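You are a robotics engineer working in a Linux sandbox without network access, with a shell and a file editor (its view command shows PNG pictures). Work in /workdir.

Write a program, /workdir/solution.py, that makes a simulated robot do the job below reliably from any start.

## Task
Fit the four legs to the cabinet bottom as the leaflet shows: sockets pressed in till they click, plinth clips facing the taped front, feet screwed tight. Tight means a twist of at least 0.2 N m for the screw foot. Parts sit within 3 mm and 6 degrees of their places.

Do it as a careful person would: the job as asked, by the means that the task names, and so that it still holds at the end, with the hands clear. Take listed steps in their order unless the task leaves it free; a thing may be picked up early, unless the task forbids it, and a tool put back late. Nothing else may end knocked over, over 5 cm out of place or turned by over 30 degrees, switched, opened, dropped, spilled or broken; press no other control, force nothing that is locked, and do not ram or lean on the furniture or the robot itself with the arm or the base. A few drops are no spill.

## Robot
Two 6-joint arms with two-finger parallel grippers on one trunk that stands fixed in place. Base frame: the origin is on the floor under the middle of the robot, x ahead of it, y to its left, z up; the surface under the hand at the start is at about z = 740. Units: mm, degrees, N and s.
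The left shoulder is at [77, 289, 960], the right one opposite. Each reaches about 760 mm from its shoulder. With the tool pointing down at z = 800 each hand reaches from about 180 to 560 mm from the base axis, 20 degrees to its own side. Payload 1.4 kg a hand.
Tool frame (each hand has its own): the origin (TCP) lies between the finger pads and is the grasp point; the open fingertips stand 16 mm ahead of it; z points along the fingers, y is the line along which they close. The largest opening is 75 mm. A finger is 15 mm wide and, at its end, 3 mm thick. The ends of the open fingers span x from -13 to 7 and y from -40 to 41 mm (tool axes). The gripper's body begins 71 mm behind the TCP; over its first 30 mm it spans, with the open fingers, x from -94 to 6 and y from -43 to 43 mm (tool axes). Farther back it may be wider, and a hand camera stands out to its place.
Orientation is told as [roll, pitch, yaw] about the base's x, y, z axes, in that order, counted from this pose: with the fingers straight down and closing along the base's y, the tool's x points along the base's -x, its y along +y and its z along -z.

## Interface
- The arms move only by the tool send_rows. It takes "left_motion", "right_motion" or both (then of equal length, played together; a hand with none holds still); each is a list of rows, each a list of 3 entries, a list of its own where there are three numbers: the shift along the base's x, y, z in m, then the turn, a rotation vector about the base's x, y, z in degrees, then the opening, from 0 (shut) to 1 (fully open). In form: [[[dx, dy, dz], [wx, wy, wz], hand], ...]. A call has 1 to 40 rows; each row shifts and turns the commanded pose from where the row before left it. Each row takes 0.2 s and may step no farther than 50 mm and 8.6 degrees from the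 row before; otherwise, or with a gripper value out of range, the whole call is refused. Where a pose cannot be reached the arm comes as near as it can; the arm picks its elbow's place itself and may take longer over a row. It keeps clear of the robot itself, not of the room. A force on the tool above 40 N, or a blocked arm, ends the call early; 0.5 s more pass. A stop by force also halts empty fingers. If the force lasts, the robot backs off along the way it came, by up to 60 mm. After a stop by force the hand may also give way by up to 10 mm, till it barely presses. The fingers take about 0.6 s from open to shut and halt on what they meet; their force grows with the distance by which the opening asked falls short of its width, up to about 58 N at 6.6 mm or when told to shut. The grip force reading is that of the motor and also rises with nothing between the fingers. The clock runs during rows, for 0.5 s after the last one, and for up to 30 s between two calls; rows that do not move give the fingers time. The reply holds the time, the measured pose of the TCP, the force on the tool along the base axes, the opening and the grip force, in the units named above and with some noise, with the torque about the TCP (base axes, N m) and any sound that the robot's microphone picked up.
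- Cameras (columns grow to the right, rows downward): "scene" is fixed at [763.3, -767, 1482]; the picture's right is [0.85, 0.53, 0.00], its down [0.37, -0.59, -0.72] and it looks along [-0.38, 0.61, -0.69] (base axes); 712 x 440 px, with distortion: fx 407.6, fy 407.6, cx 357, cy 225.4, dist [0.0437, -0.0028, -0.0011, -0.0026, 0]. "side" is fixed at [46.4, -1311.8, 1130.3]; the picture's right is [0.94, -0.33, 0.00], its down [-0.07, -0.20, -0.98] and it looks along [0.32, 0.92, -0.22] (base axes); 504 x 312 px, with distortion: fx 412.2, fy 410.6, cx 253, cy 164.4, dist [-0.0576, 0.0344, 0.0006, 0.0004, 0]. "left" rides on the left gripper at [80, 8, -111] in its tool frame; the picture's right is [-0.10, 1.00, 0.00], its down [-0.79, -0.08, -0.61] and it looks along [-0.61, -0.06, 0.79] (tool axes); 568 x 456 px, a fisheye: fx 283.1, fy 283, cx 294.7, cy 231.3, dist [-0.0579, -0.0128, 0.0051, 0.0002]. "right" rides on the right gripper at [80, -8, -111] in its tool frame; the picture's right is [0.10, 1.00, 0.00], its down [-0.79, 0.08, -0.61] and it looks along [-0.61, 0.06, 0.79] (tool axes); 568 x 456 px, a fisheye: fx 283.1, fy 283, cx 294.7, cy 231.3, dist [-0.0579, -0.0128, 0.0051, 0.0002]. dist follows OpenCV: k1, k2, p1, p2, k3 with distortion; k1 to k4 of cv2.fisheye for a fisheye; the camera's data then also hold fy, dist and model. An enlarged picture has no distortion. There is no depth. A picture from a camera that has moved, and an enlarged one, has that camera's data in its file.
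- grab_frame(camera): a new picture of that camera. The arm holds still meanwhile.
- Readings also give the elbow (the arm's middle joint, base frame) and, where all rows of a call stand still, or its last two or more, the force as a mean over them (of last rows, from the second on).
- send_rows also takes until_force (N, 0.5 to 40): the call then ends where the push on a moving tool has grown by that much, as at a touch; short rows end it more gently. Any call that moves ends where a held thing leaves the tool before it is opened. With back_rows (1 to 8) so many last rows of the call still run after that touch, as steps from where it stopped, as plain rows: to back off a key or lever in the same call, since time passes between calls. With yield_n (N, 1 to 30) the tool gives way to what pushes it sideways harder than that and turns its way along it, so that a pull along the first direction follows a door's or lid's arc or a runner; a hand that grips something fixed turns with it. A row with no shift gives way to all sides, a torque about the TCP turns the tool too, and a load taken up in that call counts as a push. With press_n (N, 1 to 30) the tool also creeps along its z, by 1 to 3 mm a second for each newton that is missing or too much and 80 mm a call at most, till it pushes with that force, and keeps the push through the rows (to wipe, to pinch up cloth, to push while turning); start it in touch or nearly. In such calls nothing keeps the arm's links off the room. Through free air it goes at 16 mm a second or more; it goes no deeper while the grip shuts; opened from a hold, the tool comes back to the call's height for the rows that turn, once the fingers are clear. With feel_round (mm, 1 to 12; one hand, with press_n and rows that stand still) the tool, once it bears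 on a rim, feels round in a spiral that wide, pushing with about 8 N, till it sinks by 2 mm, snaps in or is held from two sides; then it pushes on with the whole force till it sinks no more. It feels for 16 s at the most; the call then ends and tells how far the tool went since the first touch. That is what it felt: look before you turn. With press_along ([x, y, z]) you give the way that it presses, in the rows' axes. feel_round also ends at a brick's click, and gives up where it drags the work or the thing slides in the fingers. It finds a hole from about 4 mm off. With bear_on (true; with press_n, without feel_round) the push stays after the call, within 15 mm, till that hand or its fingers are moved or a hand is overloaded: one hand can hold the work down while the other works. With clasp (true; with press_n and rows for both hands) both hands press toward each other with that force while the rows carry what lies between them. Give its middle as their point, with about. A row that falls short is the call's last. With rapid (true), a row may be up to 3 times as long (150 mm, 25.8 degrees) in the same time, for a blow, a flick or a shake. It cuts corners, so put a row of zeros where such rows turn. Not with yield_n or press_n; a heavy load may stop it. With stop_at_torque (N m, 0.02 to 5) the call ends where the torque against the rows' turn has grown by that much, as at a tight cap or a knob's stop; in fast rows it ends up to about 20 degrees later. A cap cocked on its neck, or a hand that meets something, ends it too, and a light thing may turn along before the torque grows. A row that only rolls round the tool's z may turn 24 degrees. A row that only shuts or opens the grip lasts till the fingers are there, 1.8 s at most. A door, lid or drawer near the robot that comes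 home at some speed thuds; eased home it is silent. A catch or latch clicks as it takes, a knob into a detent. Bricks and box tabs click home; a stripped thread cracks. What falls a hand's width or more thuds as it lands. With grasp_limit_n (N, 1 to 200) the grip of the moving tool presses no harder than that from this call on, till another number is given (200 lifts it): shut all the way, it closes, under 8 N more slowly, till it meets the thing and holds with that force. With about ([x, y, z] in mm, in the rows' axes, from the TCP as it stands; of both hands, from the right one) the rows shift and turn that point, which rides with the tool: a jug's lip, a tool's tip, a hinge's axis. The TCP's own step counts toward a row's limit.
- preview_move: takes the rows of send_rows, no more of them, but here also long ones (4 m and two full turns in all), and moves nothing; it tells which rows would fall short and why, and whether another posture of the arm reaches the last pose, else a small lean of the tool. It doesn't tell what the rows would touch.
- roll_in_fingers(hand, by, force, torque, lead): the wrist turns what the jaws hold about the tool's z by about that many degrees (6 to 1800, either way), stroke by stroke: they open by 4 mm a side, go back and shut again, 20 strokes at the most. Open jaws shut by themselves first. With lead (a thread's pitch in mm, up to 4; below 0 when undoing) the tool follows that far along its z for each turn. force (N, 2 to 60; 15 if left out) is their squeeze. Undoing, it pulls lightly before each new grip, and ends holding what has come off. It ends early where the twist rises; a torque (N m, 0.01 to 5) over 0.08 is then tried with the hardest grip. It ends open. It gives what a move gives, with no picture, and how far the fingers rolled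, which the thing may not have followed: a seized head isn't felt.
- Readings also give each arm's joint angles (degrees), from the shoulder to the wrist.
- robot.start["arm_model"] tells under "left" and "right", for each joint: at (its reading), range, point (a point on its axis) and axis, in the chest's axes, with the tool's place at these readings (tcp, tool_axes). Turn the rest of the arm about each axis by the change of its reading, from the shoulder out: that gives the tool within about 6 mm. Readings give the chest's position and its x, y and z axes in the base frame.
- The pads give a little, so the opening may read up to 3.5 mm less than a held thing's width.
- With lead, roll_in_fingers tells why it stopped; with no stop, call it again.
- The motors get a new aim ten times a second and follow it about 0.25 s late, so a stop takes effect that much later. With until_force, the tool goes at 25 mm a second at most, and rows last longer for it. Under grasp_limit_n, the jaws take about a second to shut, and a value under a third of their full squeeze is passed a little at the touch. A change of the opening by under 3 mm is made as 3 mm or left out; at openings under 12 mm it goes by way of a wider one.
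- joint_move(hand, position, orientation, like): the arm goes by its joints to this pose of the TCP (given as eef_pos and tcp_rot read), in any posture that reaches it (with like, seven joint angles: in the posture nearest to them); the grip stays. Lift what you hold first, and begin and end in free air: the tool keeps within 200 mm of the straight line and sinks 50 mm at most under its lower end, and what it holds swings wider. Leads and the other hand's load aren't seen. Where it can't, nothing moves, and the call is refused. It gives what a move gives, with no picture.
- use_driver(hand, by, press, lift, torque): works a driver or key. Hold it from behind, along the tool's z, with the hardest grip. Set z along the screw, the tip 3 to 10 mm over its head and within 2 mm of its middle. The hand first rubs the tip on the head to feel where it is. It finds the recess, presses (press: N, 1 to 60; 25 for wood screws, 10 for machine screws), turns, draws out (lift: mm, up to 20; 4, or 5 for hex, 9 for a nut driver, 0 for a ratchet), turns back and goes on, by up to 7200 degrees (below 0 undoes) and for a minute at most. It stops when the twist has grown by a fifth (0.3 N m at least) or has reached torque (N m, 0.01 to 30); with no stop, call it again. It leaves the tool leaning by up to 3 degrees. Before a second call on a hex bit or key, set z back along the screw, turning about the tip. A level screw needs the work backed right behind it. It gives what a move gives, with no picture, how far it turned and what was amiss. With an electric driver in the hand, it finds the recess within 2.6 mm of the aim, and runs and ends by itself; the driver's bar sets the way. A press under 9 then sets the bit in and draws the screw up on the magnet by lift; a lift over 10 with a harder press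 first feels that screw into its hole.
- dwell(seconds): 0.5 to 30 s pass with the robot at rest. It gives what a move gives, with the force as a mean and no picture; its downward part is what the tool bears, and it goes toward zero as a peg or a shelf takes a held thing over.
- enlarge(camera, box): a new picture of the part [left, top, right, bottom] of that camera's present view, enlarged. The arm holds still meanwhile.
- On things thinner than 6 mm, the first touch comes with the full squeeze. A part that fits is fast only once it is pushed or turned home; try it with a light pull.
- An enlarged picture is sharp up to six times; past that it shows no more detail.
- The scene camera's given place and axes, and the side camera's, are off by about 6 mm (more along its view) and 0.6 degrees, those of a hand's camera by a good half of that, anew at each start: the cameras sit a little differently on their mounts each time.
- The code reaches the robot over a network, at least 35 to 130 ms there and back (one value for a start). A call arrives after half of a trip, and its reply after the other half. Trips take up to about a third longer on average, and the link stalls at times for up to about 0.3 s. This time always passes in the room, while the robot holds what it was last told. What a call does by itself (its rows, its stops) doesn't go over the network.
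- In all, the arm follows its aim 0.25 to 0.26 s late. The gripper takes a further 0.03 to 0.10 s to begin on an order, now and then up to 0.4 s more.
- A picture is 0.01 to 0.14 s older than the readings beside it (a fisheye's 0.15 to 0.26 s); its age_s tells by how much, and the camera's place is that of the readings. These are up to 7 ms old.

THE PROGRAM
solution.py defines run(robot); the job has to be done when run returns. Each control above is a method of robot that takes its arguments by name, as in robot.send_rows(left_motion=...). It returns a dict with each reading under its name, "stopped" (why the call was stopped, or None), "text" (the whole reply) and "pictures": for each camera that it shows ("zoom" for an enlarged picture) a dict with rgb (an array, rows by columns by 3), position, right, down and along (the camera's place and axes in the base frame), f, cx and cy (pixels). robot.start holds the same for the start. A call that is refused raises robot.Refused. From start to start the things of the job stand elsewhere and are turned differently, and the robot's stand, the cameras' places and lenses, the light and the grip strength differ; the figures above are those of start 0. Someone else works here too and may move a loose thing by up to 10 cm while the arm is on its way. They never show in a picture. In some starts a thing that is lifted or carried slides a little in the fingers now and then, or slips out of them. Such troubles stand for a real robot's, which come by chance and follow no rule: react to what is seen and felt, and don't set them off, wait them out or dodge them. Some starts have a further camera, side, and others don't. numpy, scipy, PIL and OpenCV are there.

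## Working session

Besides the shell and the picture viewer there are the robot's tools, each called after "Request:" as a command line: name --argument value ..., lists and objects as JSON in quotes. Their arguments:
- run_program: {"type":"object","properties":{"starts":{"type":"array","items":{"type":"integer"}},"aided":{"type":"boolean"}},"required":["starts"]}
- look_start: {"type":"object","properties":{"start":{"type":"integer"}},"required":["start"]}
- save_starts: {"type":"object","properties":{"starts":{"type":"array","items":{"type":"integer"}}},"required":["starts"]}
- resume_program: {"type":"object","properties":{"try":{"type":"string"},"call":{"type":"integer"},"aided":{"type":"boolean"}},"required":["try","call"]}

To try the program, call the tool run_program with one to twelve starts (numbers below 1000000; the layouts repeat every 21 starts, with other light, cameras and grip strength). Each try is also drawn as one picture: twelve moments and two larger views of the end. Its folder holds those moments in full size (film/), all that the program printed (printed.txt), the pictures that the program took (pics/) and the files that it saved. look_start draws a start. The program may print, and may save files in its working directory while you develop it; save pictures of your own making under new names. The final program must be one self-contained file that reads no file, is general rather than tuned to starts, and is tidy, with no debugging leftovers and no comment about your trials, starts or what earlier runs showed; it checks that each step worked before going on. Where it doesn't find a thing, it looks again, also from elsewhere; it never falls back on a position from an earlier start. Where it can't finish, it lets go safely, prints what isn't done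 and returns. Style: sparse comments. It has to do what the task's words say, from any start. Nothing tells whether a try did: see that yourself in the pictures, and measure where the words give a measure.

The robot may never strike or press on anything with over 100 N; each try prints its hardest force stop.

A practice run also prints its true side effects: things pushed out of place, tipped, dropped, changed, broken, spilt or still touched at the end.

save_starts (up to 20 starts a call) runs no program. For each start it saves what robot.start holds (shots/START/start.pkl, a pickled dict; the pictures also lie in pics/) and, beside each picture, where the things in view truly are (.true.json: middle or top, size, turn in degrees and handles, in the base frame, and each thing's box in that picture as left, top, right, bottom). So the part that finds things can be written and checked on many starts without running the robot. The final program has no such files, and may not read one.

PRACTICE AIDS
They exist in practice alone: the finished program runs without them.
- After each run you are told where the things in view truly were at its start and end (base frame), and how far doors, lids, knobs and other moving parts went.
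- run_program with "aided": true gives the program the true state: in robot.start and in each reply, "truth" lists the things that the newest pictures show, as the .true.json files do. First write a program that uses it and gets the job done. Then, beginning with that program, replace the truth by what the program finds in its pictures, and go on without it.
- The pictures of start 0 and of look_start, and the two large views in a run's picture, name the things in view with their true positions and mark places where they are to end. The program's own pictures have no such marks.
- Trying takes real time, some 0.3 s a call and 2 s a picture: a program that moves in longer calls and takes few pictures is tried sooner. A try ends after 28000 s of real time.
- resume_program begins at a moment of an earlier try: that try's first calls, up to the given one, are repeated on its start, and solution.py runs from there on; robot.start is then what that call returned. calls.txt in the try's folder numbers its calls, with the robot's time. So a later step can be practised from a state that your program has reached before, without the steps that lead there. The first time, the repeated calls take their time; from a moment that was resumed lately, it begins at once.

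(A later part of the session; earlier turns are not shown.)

View /workdir/v/m.png

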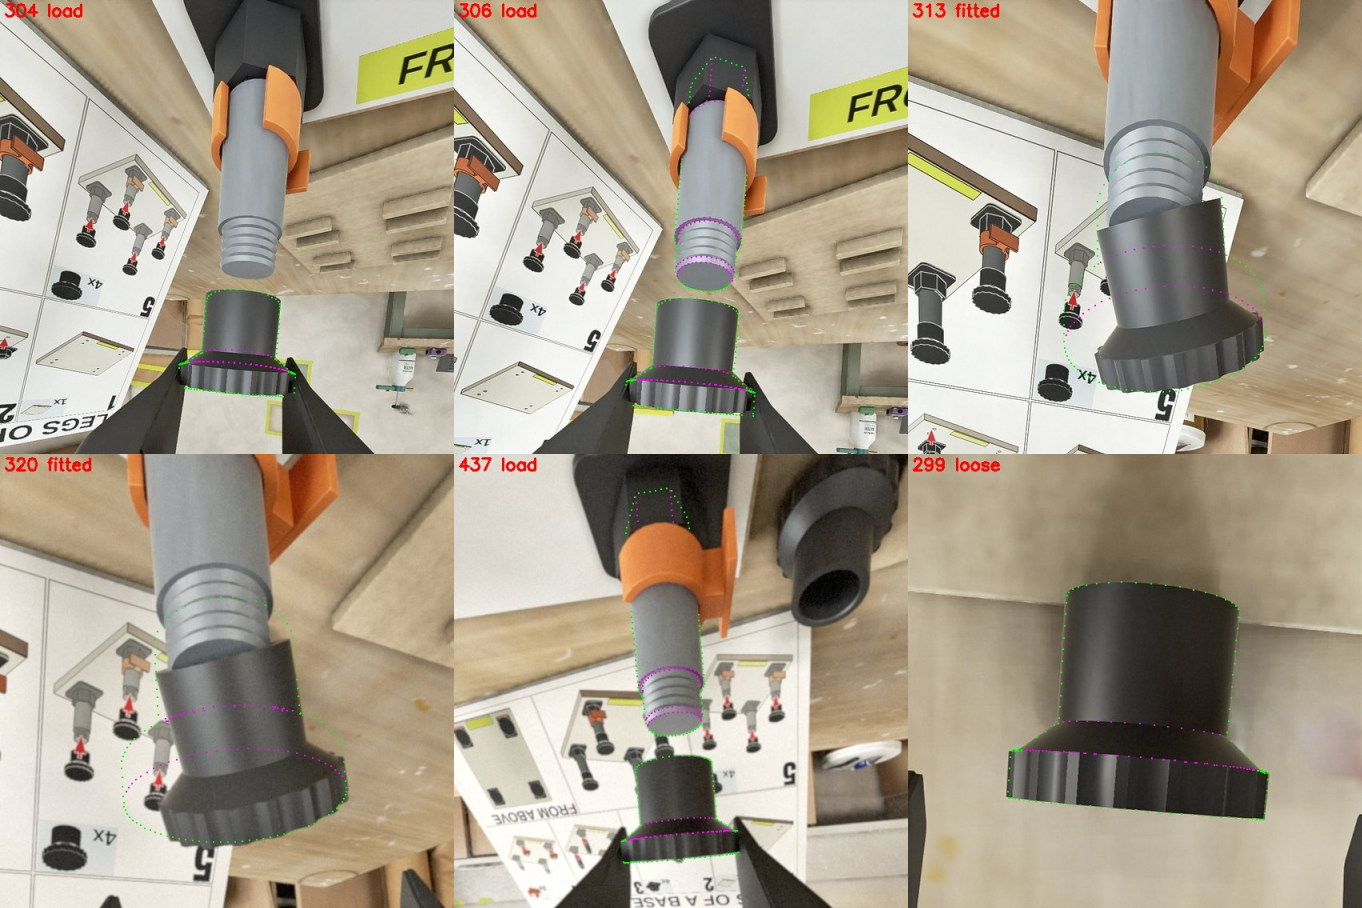

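```bash
cd /workdir; sed -n '/== clip/,$p' runs/018_start40/dev.txt | cut -c1-170 | head -50; echo; sed -n '/== clip (92/,/== foot/p' runs/018_start24/dev.txt | cut -c1-170 | head -50
```

```text
 225  441 == clip (-92, -104) real 1109
 225  441  choose (309.6 365.4 749.0 y-94.8 l0.5) l(302 363 769 h85 t20 r-0 room63) w50 cpu 0.1
 227  448  loose [-1.4  0.7 -0.4  0.9  0.2 -0.1] 0.90 TRUE d[6.8 3.4 0.5] y-97.0 t0
 227  448  choose (308.2 366.0 748.5 y-95.0 l0.5) l(301 364 768 h85 t20 r0 room62) w50 cpu 0.0
 230  453  reach True [-1.6  0.6  0.   0.2  0.2 -0.3]
 231  454  squeeze False F[-0.2 -0.3  0.8] T0.00 w51.6
 231  454  release None F[-0.2 -0.3  0.8] T0.00 w51.6
 232  457 >>> clip at (-92, -104): the grasp missed.
 232  457  choose (301.6 270.7 748.2 y-94.7 l0.3) l(294 269 768 h85 t20 r0 room34) w50 cpu 0.1
 234  461  loose [-1.3  0.9  0.5  0.7 -0.1 -0.1] 0.92 TRUE d[3.6 2.8 0.3] y-97.0 t0
 234  461  choose (300.3 271.7 748.7 y-94.9 l0.5) l(293 269 768 h85 t20 r0 room34) w50 cpu 0.1
 236  464  reach True [-0.4 -0.2  0.9 -0.  -0.2  0.1]
 237  466  squeeze False F[-1.2  1.6  1.2] T-0.01 w51.6
 237  466  release None F[-1.2  1.6  1.2] T-0.01 w51.6
 238  468 >>> clip at (-92, -104): the grasp missed.
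 238  468  choose (308.2 366.0 748.5 y-95.0 l0.5) l(301 364 768 h85 t20 r0 room62) w50 cpu 0.1
 240  472  loose [-2.5  1.1 -0.1  0.   0.1 -0.6] 0.90 TRUE d[7.3 3.3 0.6] y-98.0 t0
 240  472  choose (305.6 367.1 748.4 y-95.5 l0.5) l(298 365 768 h84 t20 r0 room61) w50 cpu 0.0
 242  476  reach True [-0.8  0.7  1.3 -0.1  0.1 -0.2]
 243  477  squeeze False F[ 0.  -1.6  2.1] T0.05 w51.6
 243  477  release None F[ 0.  -1.6  2.1] T0.05 w51.6
 244  480 >>> clip at (-92, -104): the grasp missed.
 244  480  choose (300.3 271.7 748.7 y-94.9 l0.5) l(293 269 768 h85 t20 r0 room34) w50 cpu 0.1
 246  484  loose [-1.4  0.7 -0.  -0.  -0.   0.3] 0.92 TRUE d[4.  3.1 0.3] y-97.0 t0
 246  484  choose (299.0 272.4 748.7 y-94.6 l0.5) l(292 270 768 h85 t20 r0 room33) w50 cpu 0.0
 248  487  reach True [-0.1  0.2 -0.  -0.2 -0.1  0.1]
 249  489  squeeze False F[ 1.  -1.1  0.3] T0.07 w51.6
 249  489  release None F[ 1.  -1.1  0.3] T0.07 w51.6
 250  492 >>> clip at (-92, -104): the grasp missed.
 250  492  choose (305.6 367.1 748.4 y-95.5 l0.5) l(298 365 768 h84 t20 r0 room61) w50 cpu 0.1
 252  495  loose [-1.8 -0.1  0.2 -0.  -0.1 -0.2] 0.90 TRUE d[7.1 3.4 0.4] y-98.0 t0
 252  495  choose (303.8 367.0 748.6 y-95.8 l0.4) l(297 365 768 h84 t20 r0 room60) w50 cpu 0.0
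 254  499  reach True [ 0.3  0.1 -0.7  0.   0.2  0. ]
 255  500  squeeze False F[ 0.2 -0.5  0.3] T0.02 w51.6
 255  500  release None F[ 0.2 -0.5  0.3] T0.02 w51.6
 256  503 >>> clip at (-92, -104): the grasp missed.
 256  503  choose (299.0 272.4 748.7 y-94.6 l0.5) l(292 270 768 h85 t20 r0 room33) w50 cpu 0.1
 258  507  loose [-1.3 -0.6  0.1  0.1 -0.  -0.1] 0.91 TRUE d[3.3 3.7 0.2] y-97.0 t0
 258  507  choose (297.6 271.8 748.8 y-94.7 l0.5) l(290 269 769 h85 t21 r0 room33) w50 cpu 0.1
 261  512  reach True [ 0.3 -0.2  0.3 -0.1 -0.3 -0.1]
 262  513  squeeze False F[ 0.4 -0.2  1.9] T-0.01 w51.6
 262  513  release None F[ 0.4 -0.2  1.9] T-0.01 w51.6
 263  516 >>> clip at (-92, -104): the grasp missed.
 263  516  choose (303.8 367.0 748.6 y-95.8 l0.4) l(297 365 768 h84 t20 r0 room60) w50 cpu 0.1
 265  520  loose [-0.8  0.1  0.2  0.   0.1 -0.1] 0.91 TRUE d[6.9 3.2 0.2] y-98.0 t0
 265  520  choose (303.0 367.1 748.8 y-95.9 l0.5) l(296 365 769 h84 t20 r0 room59) w50 cpu 0.0
 267  523  reach True [-1.3 -0.5 -0.6 -0.1  0.3 -0. ]
 268  525  squeeze False F[-0.4  0.3  1.4] T0.00 w51.6
 268  525  release None F[-0.4  0.3  1.4] T0.00 w51.6
 269  528 >>> clip at (-92, -104): the grasp missed.

 237  460 == clip (92, -104) real 1121
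 237  460  choose (309.1 268.1 747.9 y-93.8 l0.7) l(302 271 768 h-94 t20 r1 room29) w50 cpu 1.4
 239  466  loose [ 0.8 -0.3  1.1 -0.   0.8 -0.1] 0.86 TRUE d[23.  27.8 -0. ] y-99.0 t0
 239  466  choose (309.9 267.7 749.0 y-93.9 l0.2) l(303 271 769 h-94 t20 r-0 room29) w50 cpu 0.1
 241  469  reach True [-1.5  0.2 -0.3 -0.   0.3  0. ]
 242  471  squeeze False F[1.3 0.6 1.3] T-0.02 w51.4
 242  471  release None F[1.3 0.6 1.3] T-0.02 w51.4
 243  474 >>> clip at (92, -104): the grasp missed.
 243  474  choose (309.9 267.7 749.0 y-93.9 l0.2) r(303 266 767 h86 t50 r0 room32) w50 cpu 1.3
 246  487  loose [-4.7  1.  -0.3  0.2  0.1  0.1] 0.89 TRUE d[24.7 26.9  0.3] y-99.0 t0
 246  487  choose (305.2 268.7 748.7 y-93.8 l0.2) r(298 267 767 h86 t50 r0 room33) w50 cpu 0.1
 248  491  reach True [-1.9 -0.8 -1.1 -0.3  0.3  0. ]
 249  493  squeeze False F[ 0.1 -0.1  0.5] T0.03 w51.4
 249  493  release None F[ 0.1 -0.1  0.5] T0.03 w51.4
 250  496 >>> clip at (92, -104): the grasp missed.
 250  496  choose (305.2 268.7 748.7 y-93.8 l0.2) l(298 272 768 h-94 t20 r-0 room29) w50 cpu 1.0
 253  509  loose [-0.9  1.4  0.4 -0.1 -0.2  0.4] 0.86 TRUE d[23.6 27.5 -0.1] y-98.0 t0
 253  509  choose (304.3 270.1 749.1 y-93.4 l0.0) l(298 273 769 h-93 t20 r-0 room29) w50 cpu 0.1
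 255  512  reach True [-2.5  0.9  1.2  0.1  0.5  0.5]
 256  514  squeeze False F[-1.3  0.   0.5] T-0.06 w51.4
 256  514  release None F[-1.3  0.   0.5] T-0.06 w51.4
 257  517 >>> clip at (92, -104): the grasp missed.
 257  517  choose (304.3 270.1 749.1 y-93.4 l0.0) r(297 269 767 h87 t50 r0 room32) w50 cpu 1.3
 260  531  loose [-6.3  0.5  0.1  0.1  0.2  1. ] 0.89 TRUE d[25.9 28.1 -0.2] y-97.0 t0
 260  531  choose (298.0 270.6 749.1 y-92.4 l0.3) r(291 269 767 h88 t50 r0 room33) w50 cpu 0.1
 262  534  reach True [-0.  -1.   0.9  0.   0.1  0. ]
 263  536  squeeze False F[-2.  -3.1  0.7] T0.06 w51.4
 263  536  release None F[-2.  -3.1  0.7] T0.06 w51.4
 264  539 >>> clip at (92, -104): the grasp missed.
 264  539  choose (298.0 270.6 749.1 y-92.4 l0.3) l(291 274 769 h-92 t20 r-0 room30) w50 cpu 1.2
 267  552  loose [ 0.3  0.2 -0.8 -0.1 -0.2 -0. ] 0.87 TRUE d[23.6 27.9  0.6] y-97.0 t0
 267  552  choose (298.4 270.7 748.4 y-92.4 l0.1) l(292 274 768 h-92 t20 r-0 room30) w50 cpu 0.0
 268  555  reach True [ 0.7  1.8  1.2  0.   0.1 -0.1]
 269  556  squeeze False F[-0.3 -0.5  1. ] T-0.02 w51.4
 269  556  release None F[-0.3 -0.5  1. ] T-0.02 w51.4
 270  559 >>> clip at (92, -104): the grasp missed.
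 270  559  choose (315.7 363.5 749.5 y-94.1 l1.0) l(312 364 768 h-4 t1 r0 room106) w41 cpu 1.3
 272  566  loose [1.3 1.  0.6 0.2 0.4 0.2] 0.90 TRUE d[31.  24.1 -1. ] y-99.0 t0
 272  566  choose (317.0 364.5 750.1 y-94.0 l0.6) l(314 365 769 h-4 t1 r0 room108) w41 cpu 1.2
 273  569  reach True [-1.6 -0.7  1.1 -0.3  0.1  0. ]
 274  571  squeeze True F[0.3 1.2 2.5] T0.00 w40.0
 275  572  dest (False, np.True_, '(374.4 -32.6 758.0 y-61.0 l0.0)', 'l(370 -35 777 h29 t0 r0 room72)') cpu 1.2
 277  578  load False [-0.3  0.2  0.5  0.2 -0.6 -0. ] 0.93 TRUE d[-3.9 23.1  0.7] y-66.0 t1
 279  581  release (-1.8 -97.9 -0.5 y15.1 l0.2) F[-0.3  1.8  3.2] T-0.01 w40.0
 280  584  choose (374.4 -32.6 758.0 y-61.0 l0.0) r(372 -35 778 h49 t15 r0 room116) w41 cpu 0.0
 283  594  loose [ 0.3  0.9 -0.2  0.4 -0.7 -0.4] 0.86 TRUE d[-4.5 22.1  0.3] y-66.0 t0
 283  594  choose (374.7 -31.7 757.8 y-61.4 l0.8) r(373 -34 777 h49 t16 r-0 room119) w41 cpu 0.0
 285  597  reach True [-0.8  0.  -0.5 -0.2 -0.1  0.3]
 286  598  squeeze True F[1.  1.1 1.1] T0.00 w41.1
 287  600  dest (True, True, '(391.4 -125.0 785.5 y-76.0 l0.0)', 'r(388 -127 804 h34 t15 r0 room119)') cpu 0.0
```

```bash
cd /workdir; grep -n "" runs/018_start31/dev.txt | sed -n '/== socket/,/== tube/p' | cut -c1-170 | head -70;  sed -n '/== foot/,$p' runs/018_start31/dev.txt | cut -c1-170 | head -60
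```

```text
6:  73  150 == socket (92, 104) real 379
7:  73  150  choose (562.5 250.4 761.9 y95.2 l0.5) l(561 252 784 h-55 t40 r0 room84) w38 cpu 0.1
8:  75  154  loose [-0.4 -0.3 -0.  -0.5  0.2 -0.4] 0.86 TRUE d[-25.1  31.9  -0.4] y-85.0 t0
9:  75  154  choose (562.1 250.0 761.9 y94.7 l0.1) l(561 252 784 h-55 t40 r-0 room83) w38 cpu 0.0
10:  77  157  reach True [ 0.2 -0.4 -1.5 -0.  -0.1  0.1]
11:  78  158  squeeze True F[-0.1 -0.4  2.1] T0.02 w37.2
12:  79  160  dest (True, True, '(573.2 -131.0 758.0 y96.0 l0.0)', 'l(572 -129 778 h-54 t40 r-0 room30)') cpu 0.0
13:  81  164  load False [ 0.8  0.2  0.7 -0.2  0.7  0.1] 0.63 TRUE d[-27.4  32.1   1.6] y-84.0 t1
14:  81  164  seat [-0.2  1.5 -0.9  0.   0.  -0.2] 0.95 [ 0.   1.9 -0.4  0.1  0.2 -0.2]
15:  88  174  sink True [ 0.2 -0.7 15.1 -0.2 -0.4 -0.2] -> [-2.2  0.5  0.6 -0.1  0.8  0.4] calls 2 F[-3.4  2.2  8.2] T-0.08 w37.2
16:  89  177    ! None snap
17:  89  177  press True (90.1 103.1 -2.4 y-179.8 l0.5) F[-4.6  2.4  2. ] T0.00 w37.2
18:  89  177  release (90.1 103.1 -2.4 y-179.8 l0.5) F[-4.6  2.4  2. ] T0.00 w37.2
19:  91  180  fitted [-0.3  0.9  0.4 -0.6  0.  -0. ] 0.79 TRUE d[-26.8  31.    0.1] y-84.0 t1
20:  91  180 == socket (-92, 104) real 447
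21:  91  180  choose (465.2 242.3 760.9 y94.9 l0.5) l(463 244 784 h-55 t15 r0 room120) w38 cpu 0.1
22:  93  185  loose [ 0.5 -2.3  1.  -0.5 -0.  -0.1] 0.96 TRUE d[-26.6  34.   -0.4] y-85.0 t0
23:  93  185  choose (465.6 240.0 761.9 y94.8 l0.2) l(464 242 785 h-55 t15 r0 room121) w38 cpu 0.0
24:  96  190  reach True [-1.7 -0.  -0.8 -0.1  0.2  0.5]
25:  97  192  squeeze True F[1.3 0.5 2.1] T-0.01 w37.2
26:  98  194  dest (True, True, '(553.9 51.9 758.0 y96.0 l0.0)', 'l(552 55 780 h-54 t15 r-0 room44)') cpu 0.0
27: 100  197  load False [ 1.6  0.1  0.3 -0.   0.1  0.5] 0.84 TRUE d[-27.1  31.8  -0.3] y-85.0 t1
28: 100  197  seat [ 1.2  0.7 -0.2  0.   0.   0.1] 0.86 [ 1.4  0.5 -0.2 -0.  -0.   0.1]
29: 107  207  sink True [ 0.3 -0.  16.2 -0.4 -0.3  0.2] -> [-1.5  0.2  3.4  0.3  0.2 -0.2] calls 2 F[-4.2  1.4  7.3] T0.04 w37.2
30: 108  210    ! None snap
31: 108  210  press True (-92.7 104.2 -0.8 y180.0 l0.5) F[-0.5 -0.3  1.8] T0.04 w37.2
32: 108  210  release (-92.7 104.2 -0.8 y180.0 l0.5) F[-0.5 -0.3  1.8] T0.04 w37.2
33: 110  213  fitted [ 1.5  0.1  2.   0.1 -0.3  0.1] 0.94 TRUE d[-28.3  33.   -1.5] y-84.0 t0
34: 110  213 == socket (92, -104) real 541
35: 110  213  choose (456.9 336.3 762.0 y94.7 l0.1) l(455 339 785 h-55 t15 r0 room96) w38 cpu 0.1
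36: 112  217  loose [ 0.6 -0.6  0.1 -0.1 -0.3  0.2] 0.95 TRUE d[-13.5 -25.7 -20.6] y-85.0 t0
37: 112  217  choose (457.6 335.7 762.1 y94.9 l0.3) l(456 338 785 h-55 t15 r0 room97) w38 cpu 0.0
38: 114  221  reach True [-1.1  1.4  0.5 -0.1 -0.1  0.4]
39: 115  223  squeeze True F[-2.1 -0.3  0.8] T0.01 w37.1
40: 116  224  dest (True, True, '(366.3 -152.9 758.0 y96.0 l0.0)', 'l(363 -149 780 h-54 t15 r-0 room52)') cpu 0.0
41: 118  229  load False [ 1.2 -0.   0.   0.2  0.1  0.3] 0.79 TRUE d[-28.4  32.4   1.1] y-84.0 t1
42: 118  229  seat [ 1.5  1.7 -1.   0.   0.   0.3] 0.93 [ 1.   2.2 -1.   0.1  0.1  0.3]
43: 126  246  sink True [-0.6  1.  11.3  0.3  0.  -0.1] -> [-2.8  1.2  4.6  0.5  1.5 -0.4] calls 3 F[ 0.5 -0.7  9.4] T-0.12 w37.1
44: 127  249    ! None snap
45: 127  249  press True (89.7 -105.0 -0.3 y179.7 l1.7) F[-0.4  0.9  1.6] T0.00 w37.1
46: 127  249  release (89.7 -105.0 -0.3 y179.7 l1.7) F[-0.4  0.9  1.6] T0.00 w37.1
47: 129  252  fitted [-1.1  1.9  1.1  0.1  1.2 -0.3] 0.87 TRUE d[-27.4  34.    0.4] y-85.0 t1
48: 129  252 == socket (-92, -104) real 635
49: 129  252  choose (554.2 344.5 762.1 y94.9 l0.3) l(552 347 785 h-55 t10 r0 room66) w38 cpu 0.0
50: 131  258  loose [ 1.5 -0.8 -0.  -0.3 -0.2 -0. ] 0.95 TRUE d[-26.6  33.3  -0.6] y-85.0 t0
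51: 131  258  choose (555.7 343.7 762.1 y94.9 l0.3) l(554 346 784 h-55 t10 r0 room65) w38 cpu 0.0
52: 133  261  reach True [ 1.  -0.4  2.4  0.3 -0.  -0.4]
53: 134  262  squeeze True F[ 3.3 -0.4  1.8] T0.04 w37.2
54: 135  264  dest (True, True, '(347.0 30.1 758.0 y96.0 l0.0)', 'l(345 32 782 h-54 t10 r-0 room115)') cpu 0.0
55: 137  268  load False [ 1.2 -0.1  0.2 -0.1 -0.1 -0.1] 0.89 TRUE d[-27.4  33.1  -0.2] y-84.0 t0
56: 137  268  seat [ 1.2  2.7 -0.   0.   0.  -0.2] 0.85 [ 1.   2.4 -0.3  0.   0.1 -0.2]
57: 141  274  sink True [ 0.4 -0.4 13.8  0.2 -0.1 -0.4] -> [-1.6  0.1  5.9 -0.4  0.8  0. ] calls 2 F[ 0.7 -1.8  6.4] T-0.05 w37.2
58: 142  277    ! None snap
59: 142  277  press True (-94.2 -104.2 0.6 y179.7 l1.2) F[ 0.4 -1.1  0.1] T-0.05 w37.2
60: 142  277  release (-94.2 -104.2 0.6 y179.7 l1.2) F[ 0.4 -1.1  0.1] T-0.05 w37.2
61: 144  280  fitted [ 0.4  1.8  2.  -0.9  0.7 -0.3] 0.89 TRUE d[-27.5  33.9  -0.5] y-85.0 t1
62: 144  280 == tube (92, 104) real 702
 260  497 == foot (92, 104) real 1221
 260  497  choose (498.6 -358.3 747.4 y18.5 l0.1) r(496 -360 787 h34 t25 r-0 room116) w57 cpu 0.8
 263  506  loose [-1.7  1.4  1.9  0.1  0.6 -0.6] 0.85 TRUE d[-29.1  31.9  -0.3] y-90.0 t0
 263  506  choose (496.9 -356.9 749.3 y17.9 l0.7) r(495 -358 789 h33 t24 r0 room116) w57 cpu 0.2
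 266  512  reach True [-1.2  0.8 -1.3  0.3  0.3 -0. ]
 267  513  squeeze True F[-1.1  0.1  2.2] T0.02 w56.5
 268  515  dest (True, True, '(573.2 -131.0 840.0 y21.0 l0.0)', 'r(571 -133 878 h36 t25 r-0 room60)') cpu 0.0
 270  518  load False [ 0.1 -0.2 -0.4 -0.3  0.  -2. ] 0.88 TRUE d[-27.3  31.   -1. ] y-87.0 t1
 270  518  seat [-1.   3.3  0.7  0.   0.   0. ] 0.83 [-1.2  2.8  0.7 -0.3  0.1  0.2]
 275  525  sink True [ 0.3  0.1 21.8 -0.2  0.1 -0.4] -> [ 0.4  0.  15.9 -0.4  0.2 -0.2] calls 1 F[3.2 1.7 4.8] T-0.03 w56.5
 276  528  release (87.5 103.7 97.1 y65.3 l1.1) F[-5.5 -2.9  2.7] T0.16 w56.5
 278  531  fitted [-0.3  4.3 15.8 -0.6  0.8  0.8] 0.90 TRUE d[-28.2  29.6   0.2] y-126.0 t1
 278  531  stroke r(574 -133 879 h101 t40 r0 room18) span 150
 285  549 panel [-0.6  1.6  0.   0.   0.  -0.2] 0.86
 288  558  fitted [-0.3  4.3 15.8  0.   0.   5. ] 0.12 TRUE d[-27.   29.6   0.2] y-126.0 t1
 288  558  tight False 15.8
 288  558 >>> foot at (92, 104): it is not on its leg.
 302  588 survey (0, 15) f(366 -359 l0) f(423 -484 l1) f(561 -461 l0)
 312  605 survey (-1, 15) f(366 -359 l0) f(423 -484 l1) f(561 -461 l0)
 323  629 survey (1, 15) f(366 -359 l0) f(423 -484 l1) f(561 -461 l0)
 336  653 survey (0, 50) f(366 -359 l0) f(423 -484 l1) f(561 -461 l0)
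 346  671 survey (-1, 50) f(366 -359 l0) f(423 -484 l1) f(561 -461 l0)
 357  692 survey (1, 50) f(366 -359 l0) f(423 -484 l1) f(561 -461 l0)
 370  720 survey (0, 80) f(366 -359 l0) f(423 -484 l1) f(561 -461 l0)
 380  739 survey (-1, 80) f(366 -359 l0) f(423 -484 l1) f(561 -461 l0)
 391  763 survey (1, 80) f(366 -359 l0) f(423 -484 l1) f(561 -461 l0)
 391  763  choose (560.6 -461.2 749.6 y-26.0 l0.4) r(558 -460 789 h-11 t25 r-0 room117) w57 cpu 0.5
 394  773  loose [-0.5  1.3  1.5  0.  -0.1 -3.3] 0.85 TRUE d[-30.1  31.8  -2. ] y-82.0 t0
 394  773  choose (560.0 -459.9 751.0 y-29.3 l0.4) r(558 -459 791 h-14 t25 r-0 room118) w57 cpu 0.2
 396  776  reach True [-0.9  0.3 -2.3 -0.   0.4 -0. ]
 397  778  squeeze True F[-0.6  0.3  0.8] T-0.02 w56.2
 398  780  dest (True, True, '(572.2 -129.9 840.0 y20.8 l0.0)', 'r(569 -132 877 h36 t25 r-0 room61)') cpu 0.0
 400  783  load False [-0.5  0.5  0.6 -0.3 -0.2  1. ] 0.83 TRUE d[-26.2  28.5  -0.1] y-34.0 t3
 400  783  seat False 0.26 [-1.3  9.6  1.2  0.3 -1.2  0.1]
 402  786 panel [-0.8  1.8  0.   0.   0.  -0. ] 0.89
 402  786 >>> foot at (92, 104): the seat does not show where it was.
 402  786  dest (True, True, '(571.3 -128.2 840.0 y20.7 l0.0)', 'r(568 -131 878 h37 t25 r-1 room61)') cpu 0.0
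 404  788  load False [0.  0.1 0.  0.6 0.2 0.6] 0.83 TRUE d[ 16.3  30.5 -22.2] y-128.0 t12
 404  788  seat False 0.55 [ 9.3  1.6 -2.   2.9  1.7 -1. ]
 405  791    ! None pop
 410  797  sink True [-0.4  0.4 23.1  0.1 -0.2 -0. ] -> [-0.7 -0.   9.3  0.   0.2 -0. ] calls 1 F[-0.8  0.   0.4] T0.00 w56.1
 411  800  release (98.4 87.1 73.4 y64.9 l4.5) F[-2.9  0.2 -0.7] T0.00 w56.1
 415  806 panel [ 1.  -1.6  0.   0.   0.  -0.2] 0.86
 417  808  fitted [-0.   0.   9.3  0.   0.   0. ] 0.13 TRUE d[33.9 38.1  6.7] y-124.0 t29
 417  808 >>> foot at (92, 104): it is not on its leg.
 431  836 survey (0, 15) f(366 -359 l0) f(423 -484 l1) f(471 -169 l180)
 441  854 survey (-1, 15) f(366 -359 l0) f(423 -484 l1) f(471 -169 l180)
 452  880 survey (1, 15) f(366 -359 l0) f(423 -484 l1) f(471 -169 l180)
 460  899 >>> OUT OF PATIENCE
 460  899 survey (0, 50) f(366 -359 l0) f(423 -484 l1) f(471 -169 l180)
 461  902 >>> Not done: foot at (-92, -104), foot at (92, -104), foot at (-92, 104), foot at (92, 104)
 461  902 END real 2147
```

```bash
cd /workdir && ls && wc -l src/*.py && cat mk.sh
```

```text
__pycache__
mk.sh
pics
runs
shots
solution.py
src
start0
tools
v
   113 src/a_base.py
   198 src/b_shapes.py
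   252 src/c_vision.py
   427 src/d_arm.py
    35 src/devlog.py
    27 src/e1.py
    25 src/e10.py
    39 src/e2.py
    39 src/e3.py
    26 src/e4.py
    40 src/e5.py
    61 src/e6.py
    34 src/e7.py
    39 src/e8.py
    45 src/e9.py
   218 src/e_find.py
   328 src/f_plan.py
   587 src/g_job.py
    36 src/kin0.py
   110 src/trace.py
  2679 total
#!/bin/bash
# mk.sh: clean build; mk.sh 'traced(robot, ...)': traced build
cd /workdir; cat src/[a-z]_*.py > solution.py
if [ -n "$1" ]; then cat src/trace.py >> solution.py; printf 'def run(robot):\n    %s\n' "$1" >> solution.py; fi; python3 -m py_compile solution.py
```

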